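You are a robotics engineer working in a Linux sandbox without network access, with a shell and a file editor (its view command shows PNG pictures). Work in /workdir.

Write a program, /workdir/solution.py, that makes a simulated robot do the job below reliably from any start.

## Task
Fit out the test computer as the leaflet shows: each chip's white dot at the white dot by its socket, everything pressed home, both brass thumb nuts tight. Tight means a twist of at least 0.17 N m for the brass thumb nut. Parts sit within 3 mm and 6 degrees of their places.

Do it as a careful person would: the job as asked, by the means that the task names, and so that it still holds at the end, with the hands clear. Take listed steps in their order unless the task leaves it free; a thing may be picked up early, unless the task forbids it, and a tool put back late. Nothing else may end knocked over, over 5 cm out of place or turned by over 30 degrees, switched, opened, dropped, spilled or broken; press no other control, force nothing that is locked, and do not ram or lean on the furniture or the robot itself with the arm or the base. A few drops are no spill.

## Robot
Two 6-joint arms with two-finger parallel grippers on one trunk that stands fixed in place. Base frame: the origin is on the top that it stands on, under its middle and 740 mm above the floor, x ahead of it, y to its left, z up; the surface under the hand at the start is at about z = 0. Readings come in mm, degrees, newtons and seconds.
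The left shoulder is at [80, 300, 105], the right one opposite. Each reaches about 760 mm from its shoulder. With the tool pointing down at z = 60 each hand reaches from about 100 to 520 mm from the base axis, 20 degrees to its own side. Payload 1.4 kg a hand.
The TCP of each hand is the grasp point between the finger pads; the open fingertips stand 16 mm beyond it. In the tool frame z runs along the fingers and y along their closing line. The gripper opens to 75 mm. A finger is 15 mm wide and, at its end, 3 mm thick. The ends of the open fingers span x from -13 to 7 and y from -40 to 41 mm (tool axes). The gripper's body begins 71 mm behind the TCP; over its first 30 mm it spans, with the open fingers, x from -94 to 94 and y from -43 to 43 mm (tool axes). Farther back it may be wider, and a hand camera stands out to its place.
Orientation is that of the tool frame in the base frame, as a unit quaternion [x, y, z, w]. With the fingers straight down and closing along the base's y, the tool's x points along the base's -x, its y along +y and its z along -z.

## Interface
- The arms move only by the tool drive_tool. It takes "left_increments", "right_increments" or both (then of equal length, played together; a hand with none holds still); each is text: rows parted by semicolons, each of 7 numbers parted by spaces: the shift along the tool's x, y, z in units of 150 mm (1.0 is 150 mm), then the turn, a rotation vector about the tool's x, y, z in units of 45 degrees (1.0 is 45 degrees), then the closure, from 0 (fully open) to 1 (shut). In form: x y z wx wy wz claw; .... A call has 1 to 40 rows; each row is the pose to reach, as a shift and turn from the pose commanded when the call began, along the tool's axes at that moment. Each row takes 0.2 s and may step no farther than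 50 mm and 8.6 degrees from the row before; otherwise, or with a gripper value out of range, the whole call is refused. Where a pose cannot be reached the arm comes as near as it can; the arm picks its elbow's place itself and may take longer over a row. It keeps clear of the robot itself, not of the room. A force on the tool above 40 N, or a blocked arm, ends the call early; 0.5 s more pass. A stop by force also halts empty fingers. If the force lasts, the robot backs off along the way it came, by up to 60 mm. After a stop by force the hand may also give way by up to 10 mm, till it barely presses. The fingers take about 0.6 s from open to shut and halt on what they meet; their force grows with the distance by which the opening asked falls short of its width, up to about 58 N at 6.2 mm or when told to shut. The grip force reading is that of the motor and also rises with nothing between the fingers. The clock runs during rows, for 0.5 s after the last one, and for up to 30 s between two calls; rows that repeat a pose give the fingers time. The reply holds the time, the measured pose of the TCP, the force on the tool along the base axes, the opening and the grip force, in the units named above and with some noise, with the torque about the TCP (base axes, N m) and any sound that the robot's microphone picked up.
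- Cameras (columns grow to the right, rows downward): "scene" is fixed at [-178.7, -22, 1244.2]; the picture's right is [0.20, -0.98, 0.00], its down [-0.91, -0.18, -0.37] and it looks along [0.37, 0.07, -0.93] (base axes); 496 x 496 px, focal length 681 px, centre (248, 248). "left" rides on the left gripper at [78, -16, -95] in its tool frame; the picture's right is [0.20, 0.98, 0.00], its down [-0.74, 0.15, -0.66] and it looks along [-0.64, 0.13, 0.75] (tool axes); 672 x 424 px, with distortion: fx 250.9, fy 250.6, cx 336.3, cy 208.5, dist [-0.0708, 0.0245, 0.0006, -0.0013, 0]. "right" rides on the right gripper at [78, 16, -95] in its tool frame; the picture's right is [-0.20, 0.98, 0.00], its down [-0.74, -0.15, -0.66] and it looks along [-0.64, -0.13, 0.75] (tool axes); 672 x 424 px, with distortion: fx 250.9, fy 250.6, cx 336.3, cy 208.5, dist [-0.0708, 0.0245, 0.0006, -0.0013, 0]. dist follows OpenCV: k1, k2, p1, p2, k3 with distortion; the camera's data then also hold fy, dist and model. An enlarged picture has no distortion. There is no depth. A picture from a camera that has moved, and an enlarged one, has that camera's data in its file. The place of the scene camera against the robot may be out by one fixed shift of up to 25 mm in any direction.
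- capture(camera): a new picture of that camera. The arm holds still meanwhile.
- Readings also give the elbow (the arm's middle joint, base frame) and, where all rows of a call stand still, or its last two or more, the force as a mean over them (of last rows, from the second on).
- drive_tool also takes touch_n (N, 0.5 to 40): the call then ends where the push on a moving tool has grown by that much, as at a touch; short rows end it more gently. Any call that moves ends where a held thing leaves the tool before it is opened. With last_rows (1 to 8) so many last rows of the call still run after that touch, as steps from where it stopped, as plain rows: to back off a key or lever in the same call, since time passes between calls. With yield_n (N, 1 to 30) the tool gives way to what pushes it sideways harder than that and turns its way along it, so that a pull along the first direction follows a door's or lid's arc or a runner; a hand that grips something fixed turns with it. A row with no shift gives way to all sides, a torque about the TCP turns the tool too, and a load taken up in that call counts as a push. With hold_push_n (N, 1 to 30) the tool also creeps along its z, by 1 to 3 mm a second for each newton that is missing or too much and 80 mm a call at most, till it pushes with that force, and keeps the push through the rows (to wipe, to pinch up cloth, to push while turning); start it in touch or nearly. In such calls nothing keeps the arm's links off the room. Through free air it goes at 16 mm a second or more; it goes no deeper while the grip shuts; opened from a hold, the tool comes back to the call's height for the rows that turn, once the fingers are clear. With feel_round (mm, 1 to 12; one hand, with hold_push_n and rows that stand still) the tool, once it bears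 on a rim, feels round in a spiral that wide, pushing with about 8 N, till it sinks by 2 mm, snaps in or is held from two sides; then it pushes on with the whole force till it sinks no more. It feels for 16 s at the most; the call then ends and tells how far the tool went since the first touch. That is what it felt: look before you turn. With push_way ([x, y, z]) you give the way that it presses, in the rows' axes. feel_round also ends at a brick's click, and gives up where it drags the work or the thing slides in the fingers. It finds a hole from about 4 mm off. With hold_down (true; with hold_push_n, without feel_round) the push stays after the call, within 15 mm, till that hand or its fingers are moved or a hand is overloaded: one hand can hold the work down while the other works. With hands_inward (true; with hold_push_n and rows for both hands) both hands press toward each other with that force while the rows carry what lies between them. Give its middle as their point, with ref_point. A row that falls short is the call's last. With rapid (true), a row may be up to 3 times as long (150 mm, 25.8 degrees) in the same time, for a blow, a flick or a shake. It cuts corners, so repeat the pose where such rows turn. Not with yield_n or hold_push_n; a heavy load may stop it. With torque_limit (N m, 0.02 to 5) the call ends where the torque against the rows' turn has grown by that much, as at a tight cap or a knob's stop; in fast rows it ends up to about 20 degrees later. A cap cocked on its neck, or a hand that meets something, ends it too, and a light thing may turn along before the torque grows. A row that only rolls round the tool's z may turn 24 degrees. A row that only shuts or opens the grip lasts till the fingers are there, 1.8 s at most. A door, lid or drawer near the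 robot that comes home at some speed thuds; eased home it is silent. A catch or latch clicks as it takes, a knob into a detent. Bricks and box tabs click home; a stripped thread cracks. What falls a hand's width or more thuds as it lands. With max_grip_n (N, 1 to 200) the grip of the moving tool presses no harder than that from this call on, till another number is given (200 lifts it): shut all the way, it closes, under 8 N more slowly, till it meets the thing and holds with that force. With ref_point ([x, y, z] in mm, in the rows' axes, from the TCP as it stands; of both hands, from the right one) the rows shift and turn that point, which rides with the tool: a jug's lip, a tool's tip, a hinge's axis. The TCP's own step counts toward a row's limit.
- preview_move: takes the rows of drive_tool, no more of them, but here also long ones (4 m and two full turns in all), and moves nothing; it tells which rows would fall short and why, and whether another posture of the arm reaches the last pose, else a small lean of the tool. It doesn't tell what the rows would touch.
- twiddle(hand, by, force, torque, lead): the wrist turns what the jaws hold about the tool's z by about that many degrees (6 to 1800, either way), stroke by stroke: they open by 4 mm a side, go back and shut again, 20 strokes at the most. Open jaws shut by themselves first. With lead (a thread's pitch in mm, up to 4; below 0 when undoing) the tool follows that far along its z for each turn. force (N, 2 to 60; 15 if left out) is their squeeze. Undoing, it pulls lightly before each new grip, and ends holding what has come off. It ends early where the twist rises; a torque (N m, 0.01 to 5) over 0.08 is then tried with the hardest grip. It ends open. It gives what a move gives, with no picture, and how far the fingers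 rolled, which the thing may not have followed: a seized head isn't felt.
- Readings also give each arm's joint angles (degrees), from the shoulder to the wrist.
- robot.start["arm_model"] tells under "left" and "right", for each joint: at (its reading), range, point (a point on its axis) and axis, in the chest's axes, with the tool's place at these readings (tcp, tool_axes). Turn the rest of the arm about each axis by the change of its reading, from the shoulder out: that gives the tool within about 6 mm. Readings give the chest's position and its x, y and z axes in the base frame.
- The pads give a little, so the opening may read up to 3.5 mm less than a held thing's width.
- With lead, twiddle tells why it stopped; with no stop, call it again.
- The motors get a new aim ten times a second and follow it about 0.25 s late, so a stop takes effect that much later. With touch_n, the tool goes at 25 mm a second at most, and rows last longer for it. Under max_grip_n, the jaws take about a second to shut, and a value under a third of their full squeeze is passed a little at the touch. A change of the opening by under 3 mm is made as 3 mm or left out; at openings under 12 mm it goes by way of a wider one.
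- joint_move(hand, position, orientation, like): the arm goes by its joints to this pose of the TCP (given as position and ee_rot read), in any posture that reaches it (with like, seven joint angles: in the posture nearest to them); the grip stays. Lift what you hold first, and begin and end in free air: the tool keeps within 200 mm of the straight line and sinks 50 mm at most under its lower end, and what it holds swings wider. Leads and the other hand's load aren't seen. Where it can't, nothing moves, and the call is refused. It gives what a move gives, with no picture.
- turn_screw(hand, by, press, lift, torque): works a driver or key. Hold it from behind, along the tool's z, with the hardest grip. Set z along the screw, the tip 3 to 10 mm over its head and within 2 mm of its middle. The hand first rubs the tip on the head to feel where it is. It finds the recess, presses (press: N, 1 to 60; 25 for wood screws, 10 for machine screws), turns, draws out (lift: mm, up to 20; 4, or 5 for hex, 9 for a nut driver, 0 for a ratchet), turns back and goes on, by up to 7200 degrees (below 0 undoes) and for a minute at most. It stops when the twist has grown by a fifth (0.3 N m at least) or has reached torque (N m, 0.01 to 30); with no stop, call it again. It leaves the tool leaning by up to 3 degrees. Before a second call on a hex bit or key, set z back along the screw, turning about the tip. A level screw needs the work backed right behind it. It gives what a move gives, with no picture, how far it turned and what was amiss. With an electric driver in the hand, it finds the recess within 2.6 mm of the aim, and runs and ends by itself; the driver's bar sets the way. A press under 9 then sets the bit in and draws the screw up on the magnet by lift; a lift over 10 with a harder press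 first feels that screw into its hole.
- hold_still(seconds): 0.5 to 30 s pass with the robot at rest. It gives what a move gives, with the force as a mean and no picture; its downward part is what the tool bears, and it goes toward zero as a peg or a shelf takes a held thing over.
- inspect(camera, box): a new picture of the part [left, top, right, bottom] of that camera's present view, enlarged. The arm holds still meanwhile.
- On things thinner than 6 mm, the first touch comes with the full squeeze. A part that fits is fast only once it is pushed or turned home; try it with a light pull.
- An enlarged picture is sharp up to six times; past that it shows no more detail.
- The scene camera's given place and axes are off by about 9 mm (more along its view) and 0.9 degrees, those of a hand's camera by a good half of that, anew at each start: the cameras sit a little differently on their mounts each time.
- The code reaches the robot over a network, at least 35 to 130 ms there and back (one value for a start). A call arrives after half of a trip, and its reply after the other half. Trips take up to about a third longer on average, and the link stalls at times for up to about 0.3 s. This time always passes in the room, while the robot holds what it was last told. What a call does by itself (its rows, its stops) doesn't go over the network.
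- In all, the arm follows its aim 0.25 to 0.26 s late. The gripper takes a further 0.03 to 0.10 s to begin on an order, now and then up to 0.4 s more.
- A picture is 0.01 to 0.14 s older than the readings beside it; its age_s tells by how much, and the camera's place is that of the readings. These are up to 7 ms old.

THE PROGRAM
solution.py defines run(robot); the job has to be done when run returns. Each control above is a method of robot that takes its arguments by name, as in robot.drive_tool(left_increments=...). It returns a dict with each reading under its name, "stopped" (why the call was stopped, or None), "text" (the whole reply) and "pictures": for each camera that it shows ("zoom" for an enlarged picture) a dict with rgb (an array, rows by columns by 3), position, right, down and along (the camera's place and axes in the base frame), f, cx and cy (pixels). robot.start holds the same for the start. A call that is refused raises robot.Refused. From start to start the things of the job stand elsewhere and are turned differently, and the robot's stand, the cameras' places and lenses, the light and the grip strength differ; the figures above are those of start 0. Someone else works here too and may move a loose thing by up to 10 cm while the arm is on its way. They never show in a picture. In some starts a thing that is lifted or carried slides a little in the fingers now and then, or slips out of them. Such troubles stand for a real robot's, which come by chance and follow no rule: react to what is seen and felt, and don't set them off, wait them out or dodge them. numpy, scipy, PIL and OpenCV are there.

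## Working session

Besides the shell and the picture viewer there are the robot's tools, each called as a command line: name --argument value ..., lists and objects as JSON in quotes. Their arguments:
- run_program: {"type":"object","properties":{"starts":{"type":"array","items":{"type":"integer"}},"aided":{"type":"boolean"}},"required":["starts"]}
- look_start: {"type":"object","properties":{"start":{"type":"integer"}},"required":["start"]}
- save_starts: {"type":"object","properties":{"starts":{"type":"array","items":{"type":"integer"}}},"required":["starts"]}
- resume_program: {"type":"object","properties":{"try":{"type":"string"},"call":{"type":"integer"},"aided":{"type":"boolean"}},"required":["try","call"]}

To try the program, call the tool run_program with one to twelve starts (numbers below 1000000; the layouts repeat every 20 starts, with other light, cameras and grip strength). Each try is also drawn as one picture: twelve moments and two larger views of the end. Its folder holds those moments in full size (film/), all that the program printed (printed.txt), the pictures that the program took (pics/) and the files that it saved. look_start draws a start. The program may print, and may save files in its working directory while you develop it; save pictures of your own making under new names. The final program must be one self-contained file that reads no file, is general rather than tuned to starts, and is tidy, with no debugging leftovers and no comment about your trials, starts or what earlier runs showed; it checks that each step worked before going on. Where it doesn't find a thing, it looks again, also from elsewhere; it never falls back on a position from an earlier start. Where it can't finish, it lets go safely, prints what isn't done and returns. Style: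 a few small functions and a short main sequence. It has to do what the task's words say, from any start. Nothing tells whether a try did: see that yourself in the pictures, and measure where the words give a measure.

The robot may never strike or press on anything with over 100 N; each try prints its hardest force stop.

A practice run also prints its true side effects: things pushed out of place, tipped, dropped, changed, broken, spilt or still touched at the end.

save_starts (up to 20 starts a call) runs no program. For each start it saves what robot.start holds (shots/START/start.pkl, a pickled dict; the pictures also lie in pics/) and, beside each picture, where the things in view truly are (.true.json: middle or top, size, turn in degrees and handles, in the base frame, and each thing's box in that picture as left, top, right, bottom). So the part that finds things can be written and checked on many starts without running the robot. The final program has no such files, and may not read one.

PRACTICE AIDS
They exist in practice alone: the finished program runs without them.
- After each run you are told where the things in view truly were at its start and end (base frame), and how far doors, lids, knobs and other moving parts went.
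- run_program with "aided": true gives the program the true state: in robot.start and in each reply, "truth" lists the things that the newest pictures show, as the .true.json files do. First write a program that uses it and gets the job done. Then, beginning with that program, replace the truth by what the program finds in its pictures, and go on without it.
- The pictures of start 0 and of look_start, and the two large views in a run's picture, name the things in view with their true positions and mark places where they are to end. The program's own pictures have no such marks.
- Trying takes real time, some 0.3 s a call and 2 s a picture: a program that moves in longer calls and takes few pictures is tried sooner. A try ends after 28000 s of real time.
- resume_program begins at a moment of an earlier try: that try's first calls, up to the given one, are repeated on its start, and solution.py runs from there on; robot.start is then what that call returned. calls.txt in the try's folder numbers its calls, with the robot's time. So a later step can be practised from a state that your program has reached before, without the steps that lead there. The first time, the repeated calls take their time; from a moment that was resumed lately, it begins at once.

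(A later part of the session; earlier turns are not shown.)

View /workdir/v/a.png

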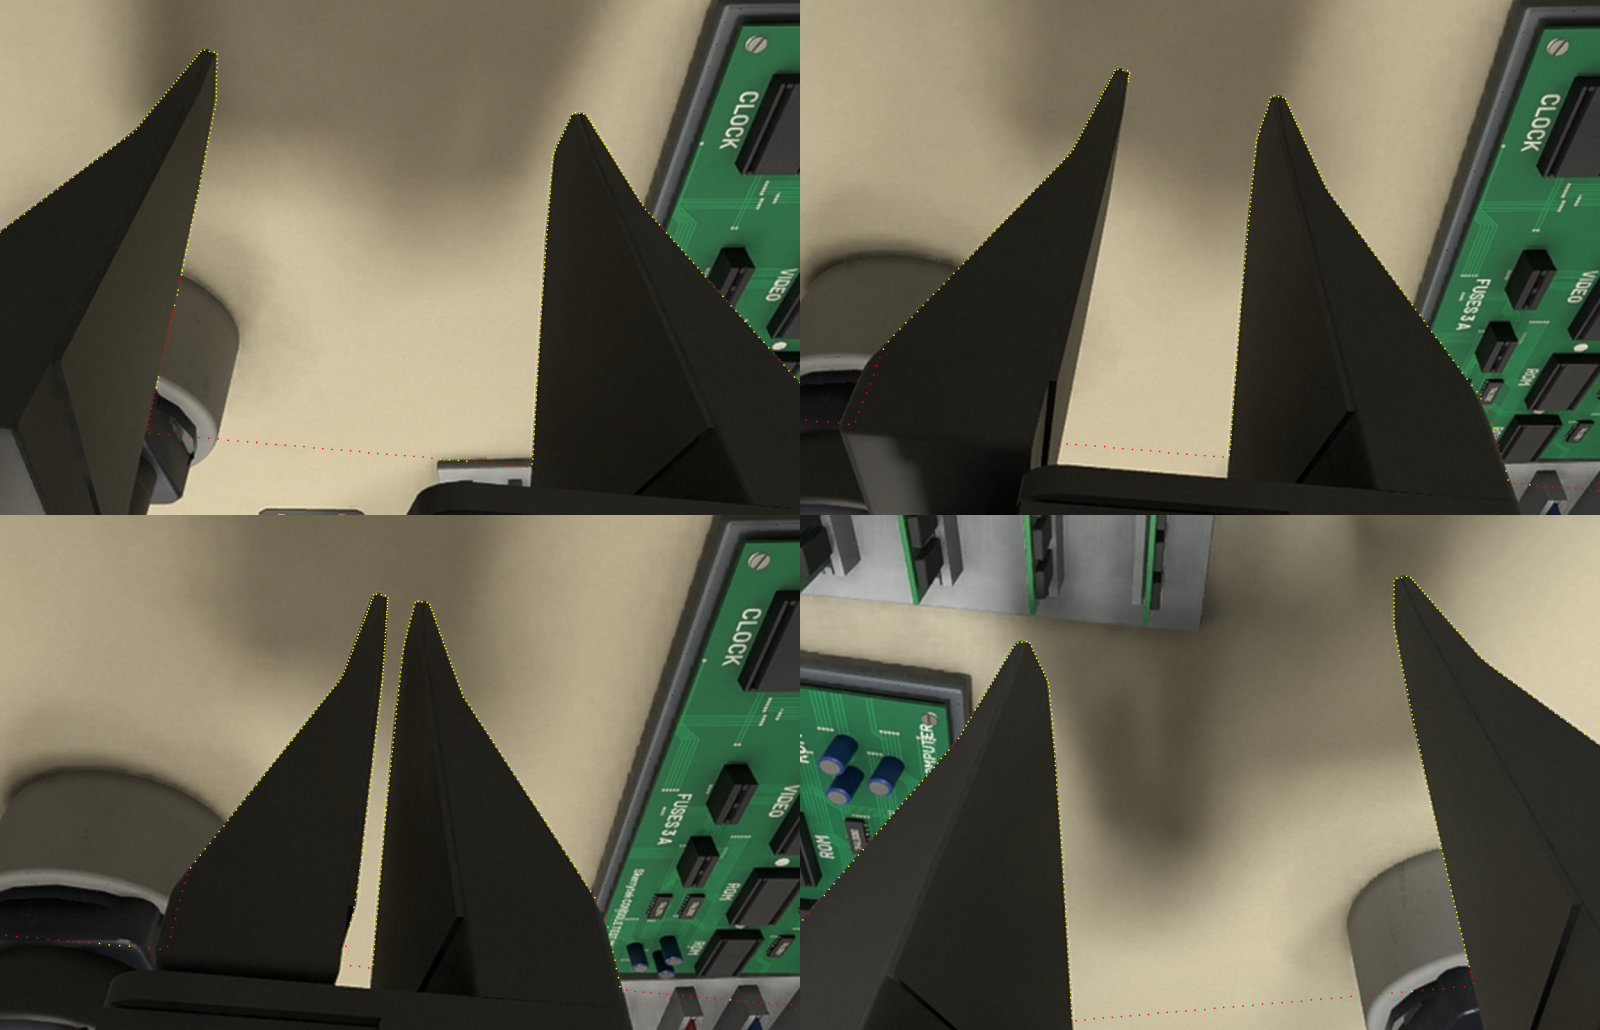

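```bash
cd /workdir; ls; cat src/a_geom.py; cat src/b_models.py
```

```text
__pycache__
ba.py
ba_board.py
ba_finger.py
cal6.pkl
core.py
kin.py
lab.py
mont.py
montage.py
o1.py
pics
runs
shots
solution.py
src
start0
t1.py
t2.py
t3.py
t4.py
t5.py
truths.py
v
"""Fits out the test computer: chips, fuses, heat sink, memory, cards, clamp bar and thumb nuts.

Every thing is a small set of coloured convex solids. Poses are found by laying the edges of these
solids over a picture; the same fits calibrate the arms and steer each part into its seat.
Lengths are in mm; poses are 4 x 4 matrices in the base frame, with the table top at z = 0.
"""
import itertools
from dataclasses import dataclass, field

import cv2
import numpy as np
from numpy.linalg import inv, norm
from scipy.optimize import least_squares
from scipy.spatial import ConvexHull
from scipy.spatial.transform import Rotation


# ---------------------------------------------------------------- poses

def pose(at=(0, 0, 0), turn=(0, 0, 0)):
    """The pose with this origin, turned by this rotation vector (degrees)."""
    matrix = np.eye(4)
    matrix[:3, :3] = cv2.Rodrigues(np.radians(np.array(turn, float)))[0]
    matrix[:3, 3] = at
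    return matrix


def flat(x, y, z=0.0, yaw=0.0):
    return pose((x, y, z), (0, 0, yaw))


def turn_of(matrix):
    return Rotation.from_matrix(matrix[:3, :3]).as_rotvec(degrees=True)


def heading(vector):
    return np.degrees(np.arctan2(vector[1], vector[0]))


def carry(matrix, points):
    return np.asarray(points, float) @ matrix[:3, :3].T + matrix[:3, 3]


def gap(a, b):
    """Shift and turn from pose a to pose b, along the base axes."""
    return np.r_[b[:3, 3] - a[:3, 3], turn_of(b @ inv(a))]


def nudged(matrix, step):
    """The pose shifted and turned about its own origin, along the base axes."""
    moved = pose(turn=step[3:]) @ matrix
    moved[:3, 3] = matrix[:3, 3] + step[:3]
    return moved


# ---------------------------------------------------------------- shapes

def box(x, y, low, high, length, width, colour):
    return np.array([(x + i * length / 2, y + j * width / 2, z)
                     for i in (-1, 1) for j in (-1, 1) for z in (low, high)]), colour


def drum(x, y, low, high, across, colour, sides=16):
    angles = np.arange(sides) * 2 * np.pi / sides
    return np.array([(x + across / 2 * np.cos(a), y + across / 2 * np.sin(a), z)
                     for a in angles for z in (low, high)]), colour


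class Shape:
    """Convex solids, held as their planes and as points along their edges."""

    def __init__(self, solids, spacing=1.0):
        self.corners = [corners for corners, _ in solids]
        self.colours = np.array([colour for _, colour in solids], float)
        self.bounds = np.array([(c.min(0), c.max(0)) for c in self.corners])
        self.planes, samples = [], []
        for index, corners in enumerate(self.corners):
            hull = ConvexHull(corners)
            self.planes.append(np.unique(hull.equations.round(5), axis=0))
            for facet, side in np.argwhere(hull.neighbors > np.arange(len(hull.neighbors))[:, None]):
                one, other = hull.equations[[facet, hull.neighbors[facet, side]]]
                if one[:3] @ other[:3] < 0.9999:
                    a, b = corners[np.delete(hull.simplices[facet], side)]
                    count = int(norm(b - a) / spacing + 0.6)
                    samples += [np.r_[a + (b - a) * (k + 0.5) / count, (b - a) / norm(b - a), one, other, index]
                                for k in range(count)]
        samples = np.random.default_rng(0).permutation(samples)
        self.points, self.tangents, self.faces = samples[:, :3], samples[:, 3:6], samples[:, 6:14].reshape(-1, 2, 4)
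        self.owner = samples[:, 14].astype(int)


@dataclass(eq=False)
class Thing:
    shape: Shape
    pose: np.ndarray


TABLE, GREEN, BLACK, WHITE = (200, 190, 160), (45, 125, 80), (50, 50, 52), (230, 228, 220)
GREY, BRASS, STEEL, SLATE = (165, 168, 176), (190, 145, 45), (190, 190, 185), (85, 92, 105)
RED, YELLOW, BLUE, VIOLET = (195, 55, 55), (225, 180, 50), (55, 85, 170), (145, 60, 165)

PCB = 13.6
SOCKETS = [(-88, -38, 53), (-16, -38, 53), (46, -38, 38), (97, -38, 38), (-92, -78, 33)]
BOARD = Shape(
    [box(0, 0, 0, 8, 254, 210, SLATE), box(0, 0, 12, PCB, 246, 202, GREEN)]
    + [box(x, y, PCB, 18.7, length, 19.4, BLACK) for x, y, length in SOCKETS]
    + [drum(x - length / 2 - 3.8, y, PCB, PCB + 0.1, 5.2, WHITE) for x, y, length in SOCKETS]
    + [box(x, -76, PCB, 23, 22, 8, BLACK) for x in (-26, 16)]
    + [box(68, 14 + 24 * k, PCB, 21.5, 92.3, 7.6, WHITE) for k in range(4)]
    + [box(-55, 20 + 26 * k, PCB, 25.4, 78, 9, BLACK) for k in range(3)]
    + [box(-8, 20 + 26 * k, PCB, PCB + 0.1, 10, 8, colour) for k, colour in enumerate((BLUE, YELLOW, RED))]
    + [box(x, y, PCB, 16, 19, 6, BLACK) for x, y in
       ((-100, -12), (-18, -14), (14, -14), (52, -14), (92, -14), (56, -66), (56, -80))]
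    + [drum(x, y, PCB, 25, 8, (40, 60, 130)) for x, y in ((88, -68), (102, -68), (95, -82))]
    + [drum(-55, y, PCB, 86, 10, (120, 115, 35), 6) for y in (-3, 95)]
    + [drum(-55, y, 86, 101, 5.8, STEEL) for y in (-3, 95)], 1.2)
```

```bash
cd /workdir; cat src/c_vision.py; cat core.py; cat lab.py
```

```text
# ---------------------------------------------------------------- seeing

class Picture:
    """A picture without distortion, with the pose of its camera (x right, y down, z along the view)."""

    def __init__(self, data):
        self.rgb, self.f = data["rgb"], data["f"]
        self.centre = np.array([data["cx"], data["cy"]]) - 0.5
        self.size = np.array(self.rgb.shape[1::-1])
        self.pose = pose(data["position"])
        self.pose[:3, :3] = Rotation.from_matrix(np.array([data["right"], data["down"], data["along"]]).T).as_matrix()
        self.log = np.log(cv2.GaussianBlur(self.rgb.astype(np.float32), (0, 0), 0.8) + DARK)

    def pixels(self, points):
        local = carry(inv(self.pose), points)
        return self.f * local[..., :2] / np.maximum(local[..., 2:], 1) + self.centre

    def rays(self, pixels):
        return np.c_[(pixels - self.centre) / self.f, np.ones(len(pixels))] @ self.pose[:3, :3].T

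    def holds(self, pixels, margin=3):
        return np.all((pixels > margin) & (pixels < self.size - margin), axis=-1)


DARK = 20.0


def cast(picture, pixels, things):
    """Depth, expected colour and number of the thing that shows at each pixel (-1 for the table)."""
    rays, eye = picture.rays(pixels), picture.pose[:3, 3]
    depth, colour, seen = np.full(len(rays), 1e4), np.tile(np.array(TABLE, float), (len(rays), 1)), np.full(len(rays), -1)
    for number, thing in enumerate(things):
        shape, local, origin = thing.shape, rays @ thing.pose[:3, :3], carry(inv(thing.pose), eye)
        middles, radii = shape.bounds.mean(1) - origin, norm(np.ptp(shape.bounds, axis=1), axis=1) / 2
        near = (middles @ local.T) ** 2 >= np.outer((middles ** 2).sum(1) - radii ** 2, (local ** 2).sum(1))
        for index in np.flatnonzero(near.any(1)):
            rows, planes = np.flatnonzero(near[index]), shape.planes[index]
            slope = local[rows] @ planes[:, :3].T + 1e-12
            reach = -(planes[:, :3] @ origin + planes[:, 3]) / slope
            enter = np.where(slope < 0, reach, -np.inf)
            first, face = enter.max(1), enter.argmax(1)
            hit = (first > 0) & (first < np.where(slope > 0, reach, np.inf).min(1)) & (first < depth[rows])
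            light = 0.55 + 0.45 * np.clip(planes[face[hit], :3] @ thing.pose[2, :3], 0, 1)
            depth[rows[hit]], seen[rows[hit]] = first[hit], number
            colour[rows[hit]] = shape.colours[index] * light[:, None]
    return depth, colour, seen


@dataclass
class Edges:
    """Edge points that ought to show: place, direction, and the log colours on their two sides."""
    points: np.ndarray
    tangents: np.ndarray
    before: np.ndarray
    after: np.ndarray
    source: np.ndarray


def across(picture, points, tangents):
    pixels = picture.pixels(points)
    along = picture.pixels(points + 0.1 * tangents) - pixels
    return pixels, along[:, ::-1] * [1, -1] / (norm(along, axis=1, keepdims=True) + 1e-9)


def visible_edges(picture, things, others, most=700):
    points, tangents, source = [], [], []
    for number, thing in enumerate(things):
        shape, eye = thing.shape, carry(inv(thing.pose), picture.pose[:3, 3])
        placed = carry(thing.pose, shape.points)
        rows = np.flatnonzero(((shape.faces @ np.r_[eye, 1]).max(1) > 0) & picture.holds(picture.pixels(placed), 6))
        points.append(placed[rows])
        tangents.append(shape.tangents[rows] @ thing.pose[:3, :3].T)
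        source.append(np.c_[np.full(len(rows), number), rows])
    keep = slice(None, None, sum(map(len, points)) // (3 * most) + 1)
    points, tangents, source = (np.concatenate(part)[keep] for part in (points, tangents, source))
    pixels, normals = across(picture, points, tangents)
    depth, colour, _ = cast(picture, np.concatenate([pixels + k * normals for k in (-2.5, -0.3, 0.3, 2.5)]), things + others)
    depth, colour = depth.reshape(4, -1), np.log(colour + DARK).reshape(4, -1, 3)
    own = carry(inv(picture.pose), points)[:, 2]
    clean = (norm(colour[0] - colour[1], axis=1) < 0.25) & (norm(colour[2] - colour[3], axis=1) < 0.25)
    shown = (depth[1:3].min(0) > own * (1 - 2 / picture.f) - 0.3) & clean & (norm(colour[2] - colour[1], axis=1) > 0.4)
    return Edges(points[shown], tangents[shown], colour[1, shown], colour[2, shown], source[shown])


def hue(log_colour):
    return log_colour - log_colour.mean(-1, keepdims=True)


def edge_evidence(picture, edges, points, tangents, reach):
    """For each edge point: how well each step across it, out to reach pixels, looks like that edge."""
    pixels, normals = across(picture, points, tangents)
    grid = (pixels[:, None] + normals[:, None] * np.arange(-reach - 3, reach + 4)[:, None]).astype(np.float32)
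    strip = cv2.remap(picture.log, grid[..., 0], grid[..., 1], cv2.INTER_LINEAR, borderMode=cv2.BORDER_REPLICATE)
    step = edges.after - edges.before
    size = norm(step, axis=1, keepdims=True)
    slope = np.einsum("nsc,nc->ns", np.exp(strip[:, 3:-1]) - np.exp(strip[:, 1:-3]), step / size)
    jump = np.einsum("nsc,nc->ns", strip[:, 5:-1] - strip[:, 1:-5], step / size)
    wrong = (norm(hue(strip[:, :-6] - edges.before[:, None]), axis=2) ** 2
             + norm(hue(strip[:, 6:] - edges.after[:, None]), axis=2) ** 2)
    left, middle, right = slope[:, :-2], slope[:, 1:-1], slope[:, 2:]
    peak = (middle > left) & (middle >= right) & (middle > 0)
    offset = np.arange(-reach, reach + 1) + (left - right) / np.minimum(2 * (left - 2 * middle + right), -1e-6)
    strength = np.clip(jump / np.minimum(0.5 * size, 0.5), 0, 1) ** 2 * np.exp(-wrong / 0.3) * peak
    return pixels, normals, np.where(peak, offset, 0), strength


def best_shift(picture, edges, reach):
    """The shift in the picture, within reach pixels, at which the most edges are met."""
    _, normals, _, strength = edge_evidence(picture, edges, edges.points, edges.tangents, int(1.5 * reach) + 2)
    strength = cv2.dilate(strength.astype(np.float32), np.ones((1, 3 + 2 * (reach // 12)), np.uint8))
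    steps = np.linspace(-reach, reach, min(2 * reach + 1, 25))
    shifts = np.array(list(itertools.product(steps, steps)))
    columns = np.rint(normals @ shifts.T).astype(int) + strength.shape[1] // 2
    votes = np.take_along_axis(strength, columns, 1).mean(0) * (1 - 0.1 * norm(shifts, axis=1) / reach)
    return shifts[votes.argmax()]


@dataclass
class Fit:
    motion: np.ndarray
    score: float
    count: int
    weight: np.ndarray


def fit(picture, things, others, doubt, frame=None, reach=12):
    """The motion that lays things, as one body, over the picture.

    doubt holds how far they may be off, in mm and degrees along the axes of frame (their first one's pose).
    The score is the share of their edges that are met; weight is the inverse covariance that these give.
    """
    frame = things[0].pose if frame is None else frame
    prior, step, motion = np.diag(1 / np.array(doubt, float) ** 2), np.zeros(6), np.eye(4)
    stages = [r for r in (10, 7, 5) if r < reach] + [4, 3, 3, 2, 2]
    for stage, span in enumerate(stages):
        if stage in (0, len(stages) - 4):
            edges = visible_edges(picture, [Thing(t.shape, motion @ t.pose) for t in things], others)
            if len(edges.points) < 12:
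                return Fit(np.eye(4), 0.0, 0, np.zeros((6, 6)))
            base = inv(motion)
        points, tangents = carry(motion @ base, edges.points), edges.tangents @ (motion @ base)[:3, :3].T
        pixels, normals, offset, strength = edge_evidence(picture, edges, points, tangents, span)
        choice = (strength * np.exp(-0.5 * (offset / (0.7 * span)) ** 2)).argmax(1)[:, None]
        offset, strength = (np.take_along_axis(a, choice, 1)[:, 0] for a in (offset, strength))
        if stage == 0 and reach > 4:
            offset, strength = normals @ best_shift(picture, edges, reach), np.ones(len(offset))
        local = carry(inv(picture.pose), points)
        pull = np.c_[normals, -(normals * local[:, :2]).sum(1) / local[:, 2]] * picture.f / local[:, 2:]
        pull = pull @ picture.pose[:3, :3].T @ frame[:3, :3]
        slopes = np.c_[pull, np.radians(np.cross(carry(inv(frame), points) - step[:3], pull))]
        change = np.zeros(6)
        for _ in range(4):
            miss = offset - slopes @ change
            trust = strength / (1 + (miss / (0.3 * span)) ** 2) ** (1 if span > 3 else 2)
            weight = slopes.T @ (slopes * trust[:, None]) * min(1, 60 / len(miss)) / (0.25 * span) ** 2
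            pulled = slopes.T @ (offset * trust) * min(1, 60 / len(miss)) / (0.25 * span) ** 2
            change = np.linalg.solve(weight + prior, pulled - prior @ step)
        step = step + change
        motion = frame @ pose(step[:3], step[3:]) @ inv(frame)
    fit.last = edges, points, pixels, normals, offset, trust, pull @ frame[:3, :3].T
    return Fit(motion, float(np.mean((strength > 0.2) & (abs(miss) < 1.3))), len(miss), weight)
import glob,os
exec(''.join(open(f).read() for f in sorted(glob.glob('/workdir/src/[abc]_*.py'))))
import pickle,json,time
np.set_printoptions(precision=2,suppress=True,linewidth=200)
def loadpic(f):
    p=json.load(open(f[:-4]+'.json')); p['rgb']=cv2.imread(f)[...,::-1].copy(); return mkpic(p)
def mkpic(p):
    p=dict(p)
    if 'dist' in p:
        K=np.array([[p['f'],0,p['cx']-.5],[0,p['fy'],p['cy']-.5],[0,0,1]]);K2=K.copy();K2[1,1]=p['f']
        p['rgb']=cv2.undistort(p['rgb'],K,np.array(p['dist']),None,K2)
    return Picture(p)
def overlay(pic,things,others=[],s=1,crop=False):
    im=cv2.resize(pic.rgb[...,::-1],None,fx=s,fy=s,interpolation=cv2.INTER_CUBIC)
    e=visible_edges(pic,things,others,3000)
    if len(e.points):
        px,n,off,st=edge_evidence(pic,e,e.points,e.tangents,1)
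        for (u,v),g in zip(px,st.max(1)):
            u,v=int((u+.5)*s),int((v+.5)*s); im[v:v+1+(s>1),u:u+1+(s>1)]=(0,255,255) if g>0.2 else (0,0,255)
        if crop:
            a=np.maximum((px.min(0)-25)*s,0).astype(int);b=((px.max(0)+25)*s).astype(int); im=im[a[1]:b[1],a[0]:b[0]]
    return im
def sheet(ims,cols,f='v/a.png',size=None):
    if size: ims=[cv2.resize(i,None,fx=min(size[0]/i.shape[1],size[1]/i.shape[0]),fy=min(size[0]/i.shape[1],size[1]/i.shape[0]),interpolation=cv2.INTER_AREA) for i in ims]
    H=max(i.shape[0] for i in ims);W=max(i.shape[1] for i in ims)
    M=np.zeros((-(-len(ims)//cols)*H,cols*W,3),np.uint8)
    for k,i in enumerate(ims):
        r,c=divmod(k,cols); M[r*H:r*H+i.shape[0],c*W:c*W+i.shape[1]]=i
    cv2.imwrite(f,M)
import time, os, pickle, sys, json
import numpy as np, cv2
from scipy.spatial.transform import Rotation as Rot
from kin import *
def proj(p,X):
    X=np.atleast_2d(X)-np.array(p['position']); R=np.array([p['right'],p['down'],p['along']]); c=X@R.T
    x=c[:,:2]/c[:,2:]
    if 'dist' in p:
        k1,k2,p1,p2,k3=p['dist']; r2=(x**2).sum(1,keepdims=True); a,b=x[:,:1],x[:,1:]
        x=x*(1+k1*r2+k2*r2**2)+np.hstack([2*p1*a*b+p2*(r2+2*a*a),p1*(r2+2*b*b)+2*p2*a*b])
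    return x*[p['f'],p.get('fy',p['f'])]+[p['cx'],p['cy']]
def load(f):
    p=json.load(open(f[:-4]+'.json')); p['rgb']=cv2.imread(f)[...,::-1].copy(); return p
def ortho(p,T,x0,x1,y0,y1,z,res):
    u,v=np.meshgrid(np.arange(x0,x1,res),np.arange(y1,y0,-res))
    X=np.stack([u,v,0*u+z],-1).reshape(-1,3)@T[:3,:3].T+T[:3,3]
    m=proj(p,X).reshape(*u.shape,2).astype(np.float32)
    return cv2.remap(p['rgb'],m[...,0],m[...,1],cv2.INTER_CUBIC)
def zoom_at(robot,p,X,size=83,cam='scene'):
    u,v=proj(p,X)[0]; H,W=p['rgb'].shape[:2]
    u=np.clip(u,size/2,W-size/2);v=np.clip(v,size/2,H-size/2)
    return robot.inspect(camera=cam,box=[int(u-size/2),int(v-size/2),int(u-size/2)+size,int(v-size/2)+size])['pictures']['zoom']
inv=np.linalg.inv
def rv(T): return Rot.from_matrix(T[:3,:3]).as_rotvec()
def tool(p,yaw=0,lean=0,to=0):
    """tool down, rolled by yaw, fingertips leaning toward compass direction 'to'"""
    a=np.radians(to); return pose(p,Rot.from_rotvec(np.radians(lean)*np.array([np.sin(a),-np.cos(a),0]))*Rot.from_euler('z',yaw,degrees=True)*DOWN)
LOG=[]
def out(*a):
    print(*a,file=open('log.txt','a'))
class Arm:
    def __init__(s,robot,h):
        s.robot,s.h=robot,h; s.k=Kin(robot.start if 'arm_model' in robot.start else pickle.load(open('/workdir/shots/0/start.pkl','rb')),h); s.claw=0; s.read(robot.start); s.cmd=s.T.copy()
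    def read(s,r):
        s.r=r; s.T=pose(r[s.h+'_position'],Rot.from_quat(r[s.h+'_ee_rot'])); s.q=np.array(r[s.h+'_joint angles'])[[0,1,3,4,5,6]]; s.F=np.array(r[s.h+'_force'])
    def play(s,Ts,**kw):
        for i in range(0,len(Ts),40):
            L=[]
            for T in Ts[i:i+40]:
                D=inv(s.cmd)@T; L.append(' '.join('%.5f'%x for x in np.r_[D[:3,3]/150,np.degrees(rv(D))/45,s.claw]))
            r=s.robot.drive_tool(**{s.h+'_increments':';'.join(L)},**kw); s.read(r); s.cmd=T.copy()
            if r['stopped'] or 'out of reach' in r['text']:
                out('STOP',r['stopped'],[l for l in r['text'].split('\n') if 'reach' in l]); s.cmd=s.T.copy(); break
        return r
    def line(s,G,step=25,hold=0,**kw):
        D=inv(s.cmd)@G; w=rv(D); n=int(max(1,np.ceil(np.linalg.norm(D[:3,3])/step),np.ceil(np.degrees(np.linalg.norm(w))/8)))
        return s.play([s.cmd@pose(D[:3,3]*k/n,Rot.from_rotvec(w*k/n)) for k in list(range(1,n+1))+[n]*hold],**kw)
    def ok(s,G):
        q0=s.k.at.copy(); b=G[:2,3]-s.k.pt[0][:2]; q0[0]=np.degrees(np.arctan2(b[1],b[0]))*s.k.ax[0][2]
        q,e=s.k.ik(G,q0)
        return q if e<0.5 and (q>s.k.rng[:,0]+3).all() and (q<s.k.rng[:,1]-3).all() else None
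    def travel(s,G,zmin=None):
        q=s.ok(G)
        if q is None: return None
        q0=s.k.ik(s.cmd,s.q)[0]
        n=int(max(np.abs(q-q0).max()/4,np.linalg.norm(G[:3,3]-s.cmd[:3,3])/30))+1
        while 1:
            Ts=[s.k.fk(q0+(q-q0)*k/n) for k in range(n+1)]
            if max(np.degrees(np.linalg.norm(rv(inv(a)@b))) for a,b in zip(Ts,Ts[1:]))<8 and max(np.linalg.norm((a-b)[:3,3]) for a,b in zip(Ts,Ts[1:]))<45: break
            n+=2
        if zmin and min(T[2,3] for T in Ts)<zmin: return None
        return s.play(Ts[1:])
    def snap(s,tag='',box=None):
        p=(s.robot.inspect(camera=s.h,box=box)['pictures']['zoom'] if box else s.robot.capture(camera=s.h)['pictures'][s.h])
        LOG.append(dict(tag=tag,h=s.h,pic=dict(p),T=s.T,q=s.q,cmd=s.cmd,F=s.F,w=s.r[s.h+'_grip_width'])); return p
def save(robot): pickle.dump((robot.start.get('arm_model'),LOG),open('log.pkl','wb'))
def snap_at(A,X,w=224,tag=''):
    c=np.array([78,-16 if A.h=='left' else 16,-95.]); s=1 if A.h=='left' else -1
    p=A.robot.start['pictures'][A.h]; T0=pose(A.robot.start[A.h+'_position'],Rot.from_quat(A.robot.start[A.h+'_ee_rot']))
    u,v=proj(p,(T0@inv(A.T)@np.r_[X,1])[:3])[0]; h=int(w*424/672)
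    u=int(np.clip(u-w/2,0,672-w)); v=int(np.clip(v-h/2,0,424-h))
    return A.snap(tag,[u,v,u+w,v+h])
```

```bash
cd /workdir; cat ba.py; cat kin.py; cat ba_finger.py; cat t3.py
```

```text
from core import *
class Par:
    def __init__(s): s.v={}; s.v0={}; s.sig={}
    def __call__(s,n,v,sig=2.0):
        if n not in s.v: s.v[n]=s.v0[n]=float(v); s.sig[n]=sig
        return s.v[n]
def adjust(fn,views,iters=4,spacing=1.0,P=None,minscore=0.4,show=True):
    """views: list of dict(pic, pose, others(list), doubt, frame)"""
    P=P or Par(); [fn(P) if v.get('arg') is None else fn(P,v['arg']) for v in views]; names=list(P.v)
    for it in range(iters):
        cache={}
        def build(arg):
            if arg in cache: return cache[arg]
            g=(lambda P:fn(P)) if arg is None else (lambda P:fn(P,arg))
            sol=g(P); sh=Shape(sol,spacing); C0=[c for c,_ in sol]; dC=[]
            for n in names:
                P.v[n]+=0.01; dC.append([(c-c0)/0.01 for (c,_),c0 in zip(g(P),C0)]); P.v[n]-=0.01
            # each sample moves as the blend of the two corners of its edge
            D=np.zeros((len(sh.points),len(names),3))
            for si,c in enumerate(C0):
                rows=np.flatnonzero(sh.owner==si)
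                if not len(rows): continue
                rel=c[None]-sh.points[rows][:,None]; al=np.einsum('nkc,nc->nk',rel,sh.tangents[rows]); on=norm(rel-al[...,None]*sh.tangents[rows][:,None],axis=2)<1e-3
                a=np.where(on,al,1e9).argmin(1); b=np.where(on,al,-1e9).argmax(1); r=np.arange(len(rows)); t=(-al[r,a]/(al[r,b]-al[r,a]))[:,None]
                for k in range(len(names)): D[rows,k]=dC[k][si][a]*(1-t)+dC[k][si][b]*t
            cache[arg]=sh,D; return sh,D
        H=np.diag([1/P.sig[n]**2 for n in names]); g=H@np.array([P.v0[n]-P.v[n] for n in names]); sc=[]
        for v in views:
            sh,D=build(v.get('arg')); th=Thing(sh,v['pose']); pic=v['pic']; doubt=v.get('doubt',(5,5,5,3,3,3))
            for reach in (v.get('reach',(25,10)) if it==0 else ())+(5,):
                f=fit(pic,[th],v.get('others',[]),doubt,pic.pose if v.get('cam') else None,reach); th.pose=f.motion@th.pose
            v['pose']=th.pose; v['score']=f.score; v['thing']=th; sc.append(f.score)
            if f.score<minscore: continue
            e=visible_edges(pic,[th],v.get('others',[]),2000); span=max(2,int(v.get('span',5))-it)
            px,n,off,st=edge_evidence(pic,e,e.points,e.tangents,span); ch=(st*np.exp(-.5*(off/(.7*span))**2)).argmax(1)[:,None]; off,st=(np.take_along_axis(a,ch,1)[:,0] for a in (off,st))
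            loc=carry(inv(pic.pose),e.points); pull=np.c_[n,-(n*loc[:,:2]).sum(1)/loc[:,2]]*pic.f/loc[:,2:]; pull=pull@pic.pose[:3,:3].T@th.pose[:3,:3]
            Jp=np.c_[pull,np.radians(np.cross(carry(inv(th.pose),e.points),pull))]; Jg=np.einsum('nkc,nc->nk',D[e.source[:,1]],pull)
            w=st/(1+(off/(0.35*span))**2)*0.3
            A=Jp.T@(Jp*w[:,None])+np.diag(1/np.array(doubt,float)**2); Bm=Jp.T@(Jg*w[:,None])
            H+=Jg.T@(Jg*w[:,None])-Bm.T@np.linalg.solve(A,Bm); g+=Jg.T@(w*off)-Bm.T@np.linalg.solve(A,Jp.T@(w*off))
        d=np.linalg.solve(H,g)
        for n,x in zip(names,d): P.v[n]+=x
        if show: print('it',it,'mean score %.2f'%np.mean(sc),'used',sum(s>=minscore for s in sc),'/',len(sc),'max step %.2f'%abs(d).max())
    sd=np.sqrt(np.diag(inv(H)))
    if show: print('  '.join(f'{n}={P.v[n]:.2f}'+(f'(±{s:.1f})' if s>0.15 else '') for n,s in zip(names,sd)))
    return P

def adjust_groups(fn,groups,iters,P,spacing=1.0,spans=(8,6,5,4,3,3,2,2,2,2)):
    """each group: dict(views=[dict(pic,arg,rel)], pose, pose0, doubt); thing pose in view = view.rel @ group.pose"""
    for g in groups:
        for v in g['views']: fn(P,v.get('arg'))
    names=list(P.v)
    for it in range(iters):
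        cache={}
        def build(arg):
            if arg not in cache:
                sol=fn(P,arg); sh=Shape(sol,spacing); C0=[c for c,_ in sol]; dC=[]
                for n in names:
                    P.v[n]+=0.01; dC.append([(c-c0)/0.01 for (c,_),c0 in zip(fn(P,arg),C0)]); P.v[n]-=0.01
                D=np.zeros((len(sh.points),len(names),3))
                for si,c in enumerate(C0):
                    rows=np.flatnonzero(sh.owner==si)
                    if not len(rows): continue
                    rel=c[None]-sh.points[rows][:,None]; al=np.einsum('nkc,nc->nk',rel,sh.tangents[rows]); on=norm(rel-al[...,None]*sh.tangents[rows][:,None],axis=2)<1e-3
                    a=np.where(on,al,1e9).argmin(1); b=np.where(on,al,-1e9).argmax(1); r=np.arange(len(rows)); t=(-al[r,a]/(al[r,b]-al[r,a]))[:,None]
                    for k in range(len(names)): D[rows,k]=dC[k][si][a]*(1-t)+dC[k][si][b]*t
                cache[arg]=sh,D
            return cache[arg]
        H=np.diag([1/P.sig[n]**2 for n in names]); gr=H@np.array([P.v0[n]-P.v[n] for n in names]); keep=[]; span=spans[min(it,len(spans)-1)]
        for g in groups:
            A=np.diag(1/np.array(g['doubt'],float)**2); d=inv(g['pose'])@g['pose0']; b=A@np.r_[d[:3,3],turn_of(d)]; Bm=np.zeros((6,len(names)))
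            for v in g['views']:
                sh,D=build(v.get('arg')); pic=v['pic']; th=v['thing']=Thing(sh,v['rel']@g['pose'])
                e=visible_edges(pic,[th],v.get('others',[]),2000)
                if len(e.points)<5: v['score']=0; continue
                px,n,off,st=edge_evidence(pic,e,e.points,e.tangents,span); ch=(st*np.exp(-.5*(off/(.7*span))**2)).argmax(1)[:,None]; off,st=(np.take_along_axis(a,ch,1)[:,0] for a in (off,st))
                v['score']=np.mean((st>.2)&(abs(off)<1.3))
                loc=carry(inv(pic.pose),e.points); pull=np.c_[n,-(n*loc[:,:2]).sum(1)/loc[:,2]]*pic.f/loc[:,2:]; pull=pull@pic.pose[:3,:3].T@th.pose[:3,:3]
                Jp=np.c_[pull,np.radians(np.cross(carry(inv(th.pose),e.points),pull))]; Jg=np.einsum('nkc,nc->nk',D[e.source[:,1]],pull)
                w=st/(1+(off/(0.4*span))**2)*0.2
                A+=Jp.T@(Jp*w[:,None]); Bm+=Jp.T@(Jg*w[:,None]); b+=Jp.T@(w*off); H+=Jg.T@(Jg*w[:,None]); gr+=Jg.T@(w*off)
            H-=Bm.T@np.linalg.solve(A,Bm); gr-=Bm.T@np.linalg.solve(A,b); keep.append((A,Bm,b))
        d=np.linalg.solve(H,gr)
        for n,x in zip(names,d): P.v[n]+=x
        for g,(A,Bm,b) in zip(groups,keep):
            s=np.linalg.solve(A,b-Bm@d); g['pose']=g['pose']@pose(s[:3],s[3:])
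    print('score %.2f'%np.mean([v['score'] for g in groups for v in g['views']]),'step %.2f'%abs(d).max())
    sd=np.sqrt(np.diag(inv(H))); print('  '.join(f'{n}={P.v[n]:.2f}'+(f'(±{s:.1f})' if s>0.25 else '') for n,s in zip(names,sd)))
    return P
import numpy as np
from scipy.spatial.transform import Rotation as Rot
class Kin:
    def __init__(s,start,h):
        m=start['arm_model'][h]; k=[0,1,3,4,5,6]
        c=np.array(start['chest position'])
        s.at=np.array(m['at'])[k]; s.rng=np.array(m['range'])[k]; s.pt=np.array(m['point'])[k]+[0,0,105]; s.ax=np.array(m['axis'])[k]
        s.ax/=np.linalg.norm(s.ax,axis=1)[:,None]
        s.T0=np.eye(4); s.T0[:3,:3]=Rot.from_matrix(np.array(m['tool_axes']).T).as_matrix(); s.T0[:3,3]=np.array(m['tcp'])+[0,0,105]
    def fk(s,q,full=False):
        T=np.eye(4); P=[];A=[]
        for p,a,d in zip(s.pt,s.ax,np.radians(q-s.at)):
            P.append(T[:3,:3]@p+T[:3,3]);A.append(T[:3,:3]@a)
            E=np.eye(4); E[:3,:3]=Rot.from_rotvec(a*d).as_matrix(); E[:3,3]=p-E[:3,:3]@p
            T=T@E
        T=T@s.T0
        return (T,np.array(P),np.array(A)) if full else T
    def jac(s,q):
        T,P,A=s.fk(q,True)
        return T,np.vstack([np.cross(A,T[:3,3]-P).T,A.T])
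    def ik(s,G,q=None,clip=True):
        q=s.at.copy() if q is None else np.array(q,float)
        for i in range(60):
            T,J=s.jac(q)
            e=np.r_[G[:3,3]-T[:3,3],200*Rot.from_matrix(G[:3,:3]@T[:3,:3].T).as_rotvec()]
            if np.linalg.norm(e)<0.01: break
            J[3:]*=200
            d=np.linalg.solve(J.T@J+25*np.eye(6),J.T@e)
            q=q+np.degrees(d)*min(1,0.4/np.abs(d).max())
            if clip: q=np.clip(q,s.rng[:,0],s.rng[:,1])
        return q,np.linalg.norm(e)
def pose(p,R):
    T=np.eye(4);T[:3,:3]=R.as_matrix();T[:3,3]=p;return T
DOWN=Rot.from_quat([0,1,0,0])
if __name__=='__main__':
    import pickle
    st=pickle.load(open('shots/0/start.pkl','rb'));K=Kin(st,'left')
    for n,kw,r in pickle.load(open('runs/004_start0/log.pkl','rb'))[:12]:
        if 'left_position' in r:
            q=np.array(r['left_joint angles'])[[0,1,3,4,5,6]];T=K.fk(q)
            print(q,(T[:3,3]-r['left_position']).round(1),np.degrees((Rot.from_matrix(T[:3,:3])*Rot.from_quat(r['left_ee_rot']).inv()).as_rotvec()).round(2))
    for tilt in [0,15,30]:
      print('tilt',tilt)
      for rad in range(80,620,40):
        ok=[z for z in range(0,400,10) if K.ik(pose([60+rad,300,z],Rot.from_euler('y',-tilt,degrees=True)*DOWN))[1]<0.5]
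        print(rad,ok[:1],ok[-1:])
from ba import *
import glob
FC=(48,48,48)
def finger(P,w):
    w=w*(1+P('k',0,.02)/1)+P('w0',0,1)
    lv=[(P('z0',16,.01),P('f0',7,.01),P('b0',-4.5),P('t0',2.5),0),
        (P('z1',-10,4),P('f1',7),P('b1',-28.4),P('t1',6.5),P('i1',0,.3)),
        (P('z2',-51,4),P('f2',7.2),P('b2',-66),P('t2',23),P('i2',2.5)),
        (P('z3',-60,.1),P('f3',7.5),P('b3',-79),P('t3',23),P('i3',2.5))]
    out=[]
    for s in (1,-1):
        ring=[[(f,s*(w/2+i),z),(f,s*(w/2+t),z),(b,s*(w/2+(2.3 if k<2 else t)),z),(b,s*(w/2+i),z)] for k,(z,f,b,t,i) in enumerate(lv)]
        out+=[(np.array(a+b),FC) for a,b in zip(ring,ring[1:])]
    return out+[box(-42,0,-100,-61,104,90+w/2,FC)]
groups=[];P=Par()
for run in sorted(glob.glob('runs/009_*')):
    am,LOG=pickle.load(open(f'{run}/log.pkl','rb'))
    for h in ('left','right'):
        vs=[dict(pic=mkpic(l['pic']),arg=round(l['w']*2)/2,rel=l['T']) for l in LOG if l['h']==h]
        for v in vs: v['pic'].pose=inv(vs[0]['rel'])@mkpic([l for l in LOG if l['h']==h][0]['pic']).pose
        for v in vs: v['rel']=np.eye(4)
        best=None
        for k in range(6):
            th=Thing(Shape(finger(P,vs[0]['arg'])),pose(np.random.normal(size=3)*3*(k>0)))
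            for r in (30,12,6): f=fit(vs[0]['pic'],[th],[],(4,4,4,.4,.4,.4),vs[0]['pic'].pose,r); th.pose=f.motion@th.pose
            if best is None or f.score>best[0]: best=f.score,th.pose
        groups.append(dict(views=vs,pose=best[1],pose0=np.eye(4),doubt=(4,4,4,.4,.4,.4),tag=run+h))
adjust_groups(finger,groups,9,P)
for g in groups: print(g['tag'],g['pose'][:3,3],turn_of(g['pose']),np.array([v['score'] for v in g['views']]),[v['arg'] for v in g['views']])
sheet([overlay(v['pic'],[v['thing']],s=2)[60:800,100:1250] for v in groups[0]['views'][::2]+groups[1]['views'][:1]],2,size=(800,520))
from core import *
from kin import Kin
am,res=pickle.load(open('cal6.pkl','rb'))
for h in ('left','right'):
    K=Kin({'arm_model':am,'chest position':0},h); R=[r for r in res if r['h']==h and r['score']>0.6]
    HE=np.mean([inv(r['T'])@r['P0'] for r in R],0); HE=pose(HE[:3,3],turn_of(HE)); print(h,'HE',HE[:3,3],turn_of(HE))
    for r in R:
        r['q']=K.ik(r['P0']@inv(HE),r['q'],False)[0]; T,P,A=K.fk(r['q'],True); r['J']=np.vstack([np.radians(np.cross(A,T[:3,3]-P).T),A.T]); r['T']=T
        # gravity torque with point masses
        pts=[(P[1]+P[2])/2,P[2],(P[2]+P[3])/2,P[3],P[4],carry(T,[5,0,-100])]; ms=[.8,.6,.5,.35,.35,.9]; first=[1,1,2,2,3,5]
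        r['tau']=np.array([sum(m*np.cross(p-P[j],[0,0,-9.81e-3])@A[j] for p,m,f in zip(pts,ms,first) if f>=j) for j in range(6)])
        r['e']=K.ik(r['cmd'],r['q'],False)[0]-r['q']
    C=[r for r in R if r['tag']=='cal']
    def resid(x,S,mode):
        o=[]
        for r in S:
            dq=x[:6]+(x[18:24]*r['tau'] if 'g' in mode else 0)+(x[24:30]*np.sign(r['tau']) if 's' in mode else 0)+((x[30:36]*np.sin(np.radians(r['q']))+x[36:42]*np.cos(np.radians(r['q']))) if 'w' in mode else 0)
            pred=pose(x[12:15],x[15:18])@K.fk(r['q']+dq); act=r['P']@inv(HE@pose(x[6:9],x[9:12]))
            o.append(gap(pred,act))
        return np.array(o)
    for mode in ('','g','gs','gw'):
        sig=np.r_[[3]*6,[5]*3,[1]*3,[10,10,1,.1,.1,1],[1]*6,[1]*6,[1]*12]
        s=least_squares(lambda x:np.r_[(resid(x,C,mode)/[1,1,1,.3,.3,.3]).ravel(),x/sig],np.zeros(42)); o=resid(s.x,C,mode)
        print(repr(mode),'rms',o.std(0),'dq',s.x[:6],'he',s.x[6:12],'base',s.x[12:18],'\n     g',s.x[18:24],'s',s.x[24:30],'w',s.x[30:] if 'w' in mode else '')
        if mode=='g': xg=s.x
    S=[r for r in R if r['tag']!='cal']
    for r,o in zip(S,resid(xg,S,'g')): print(r['tag'],o,'joint',np.linalg.solve(r['J'],o),'cmd-meas',r['e'])
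```

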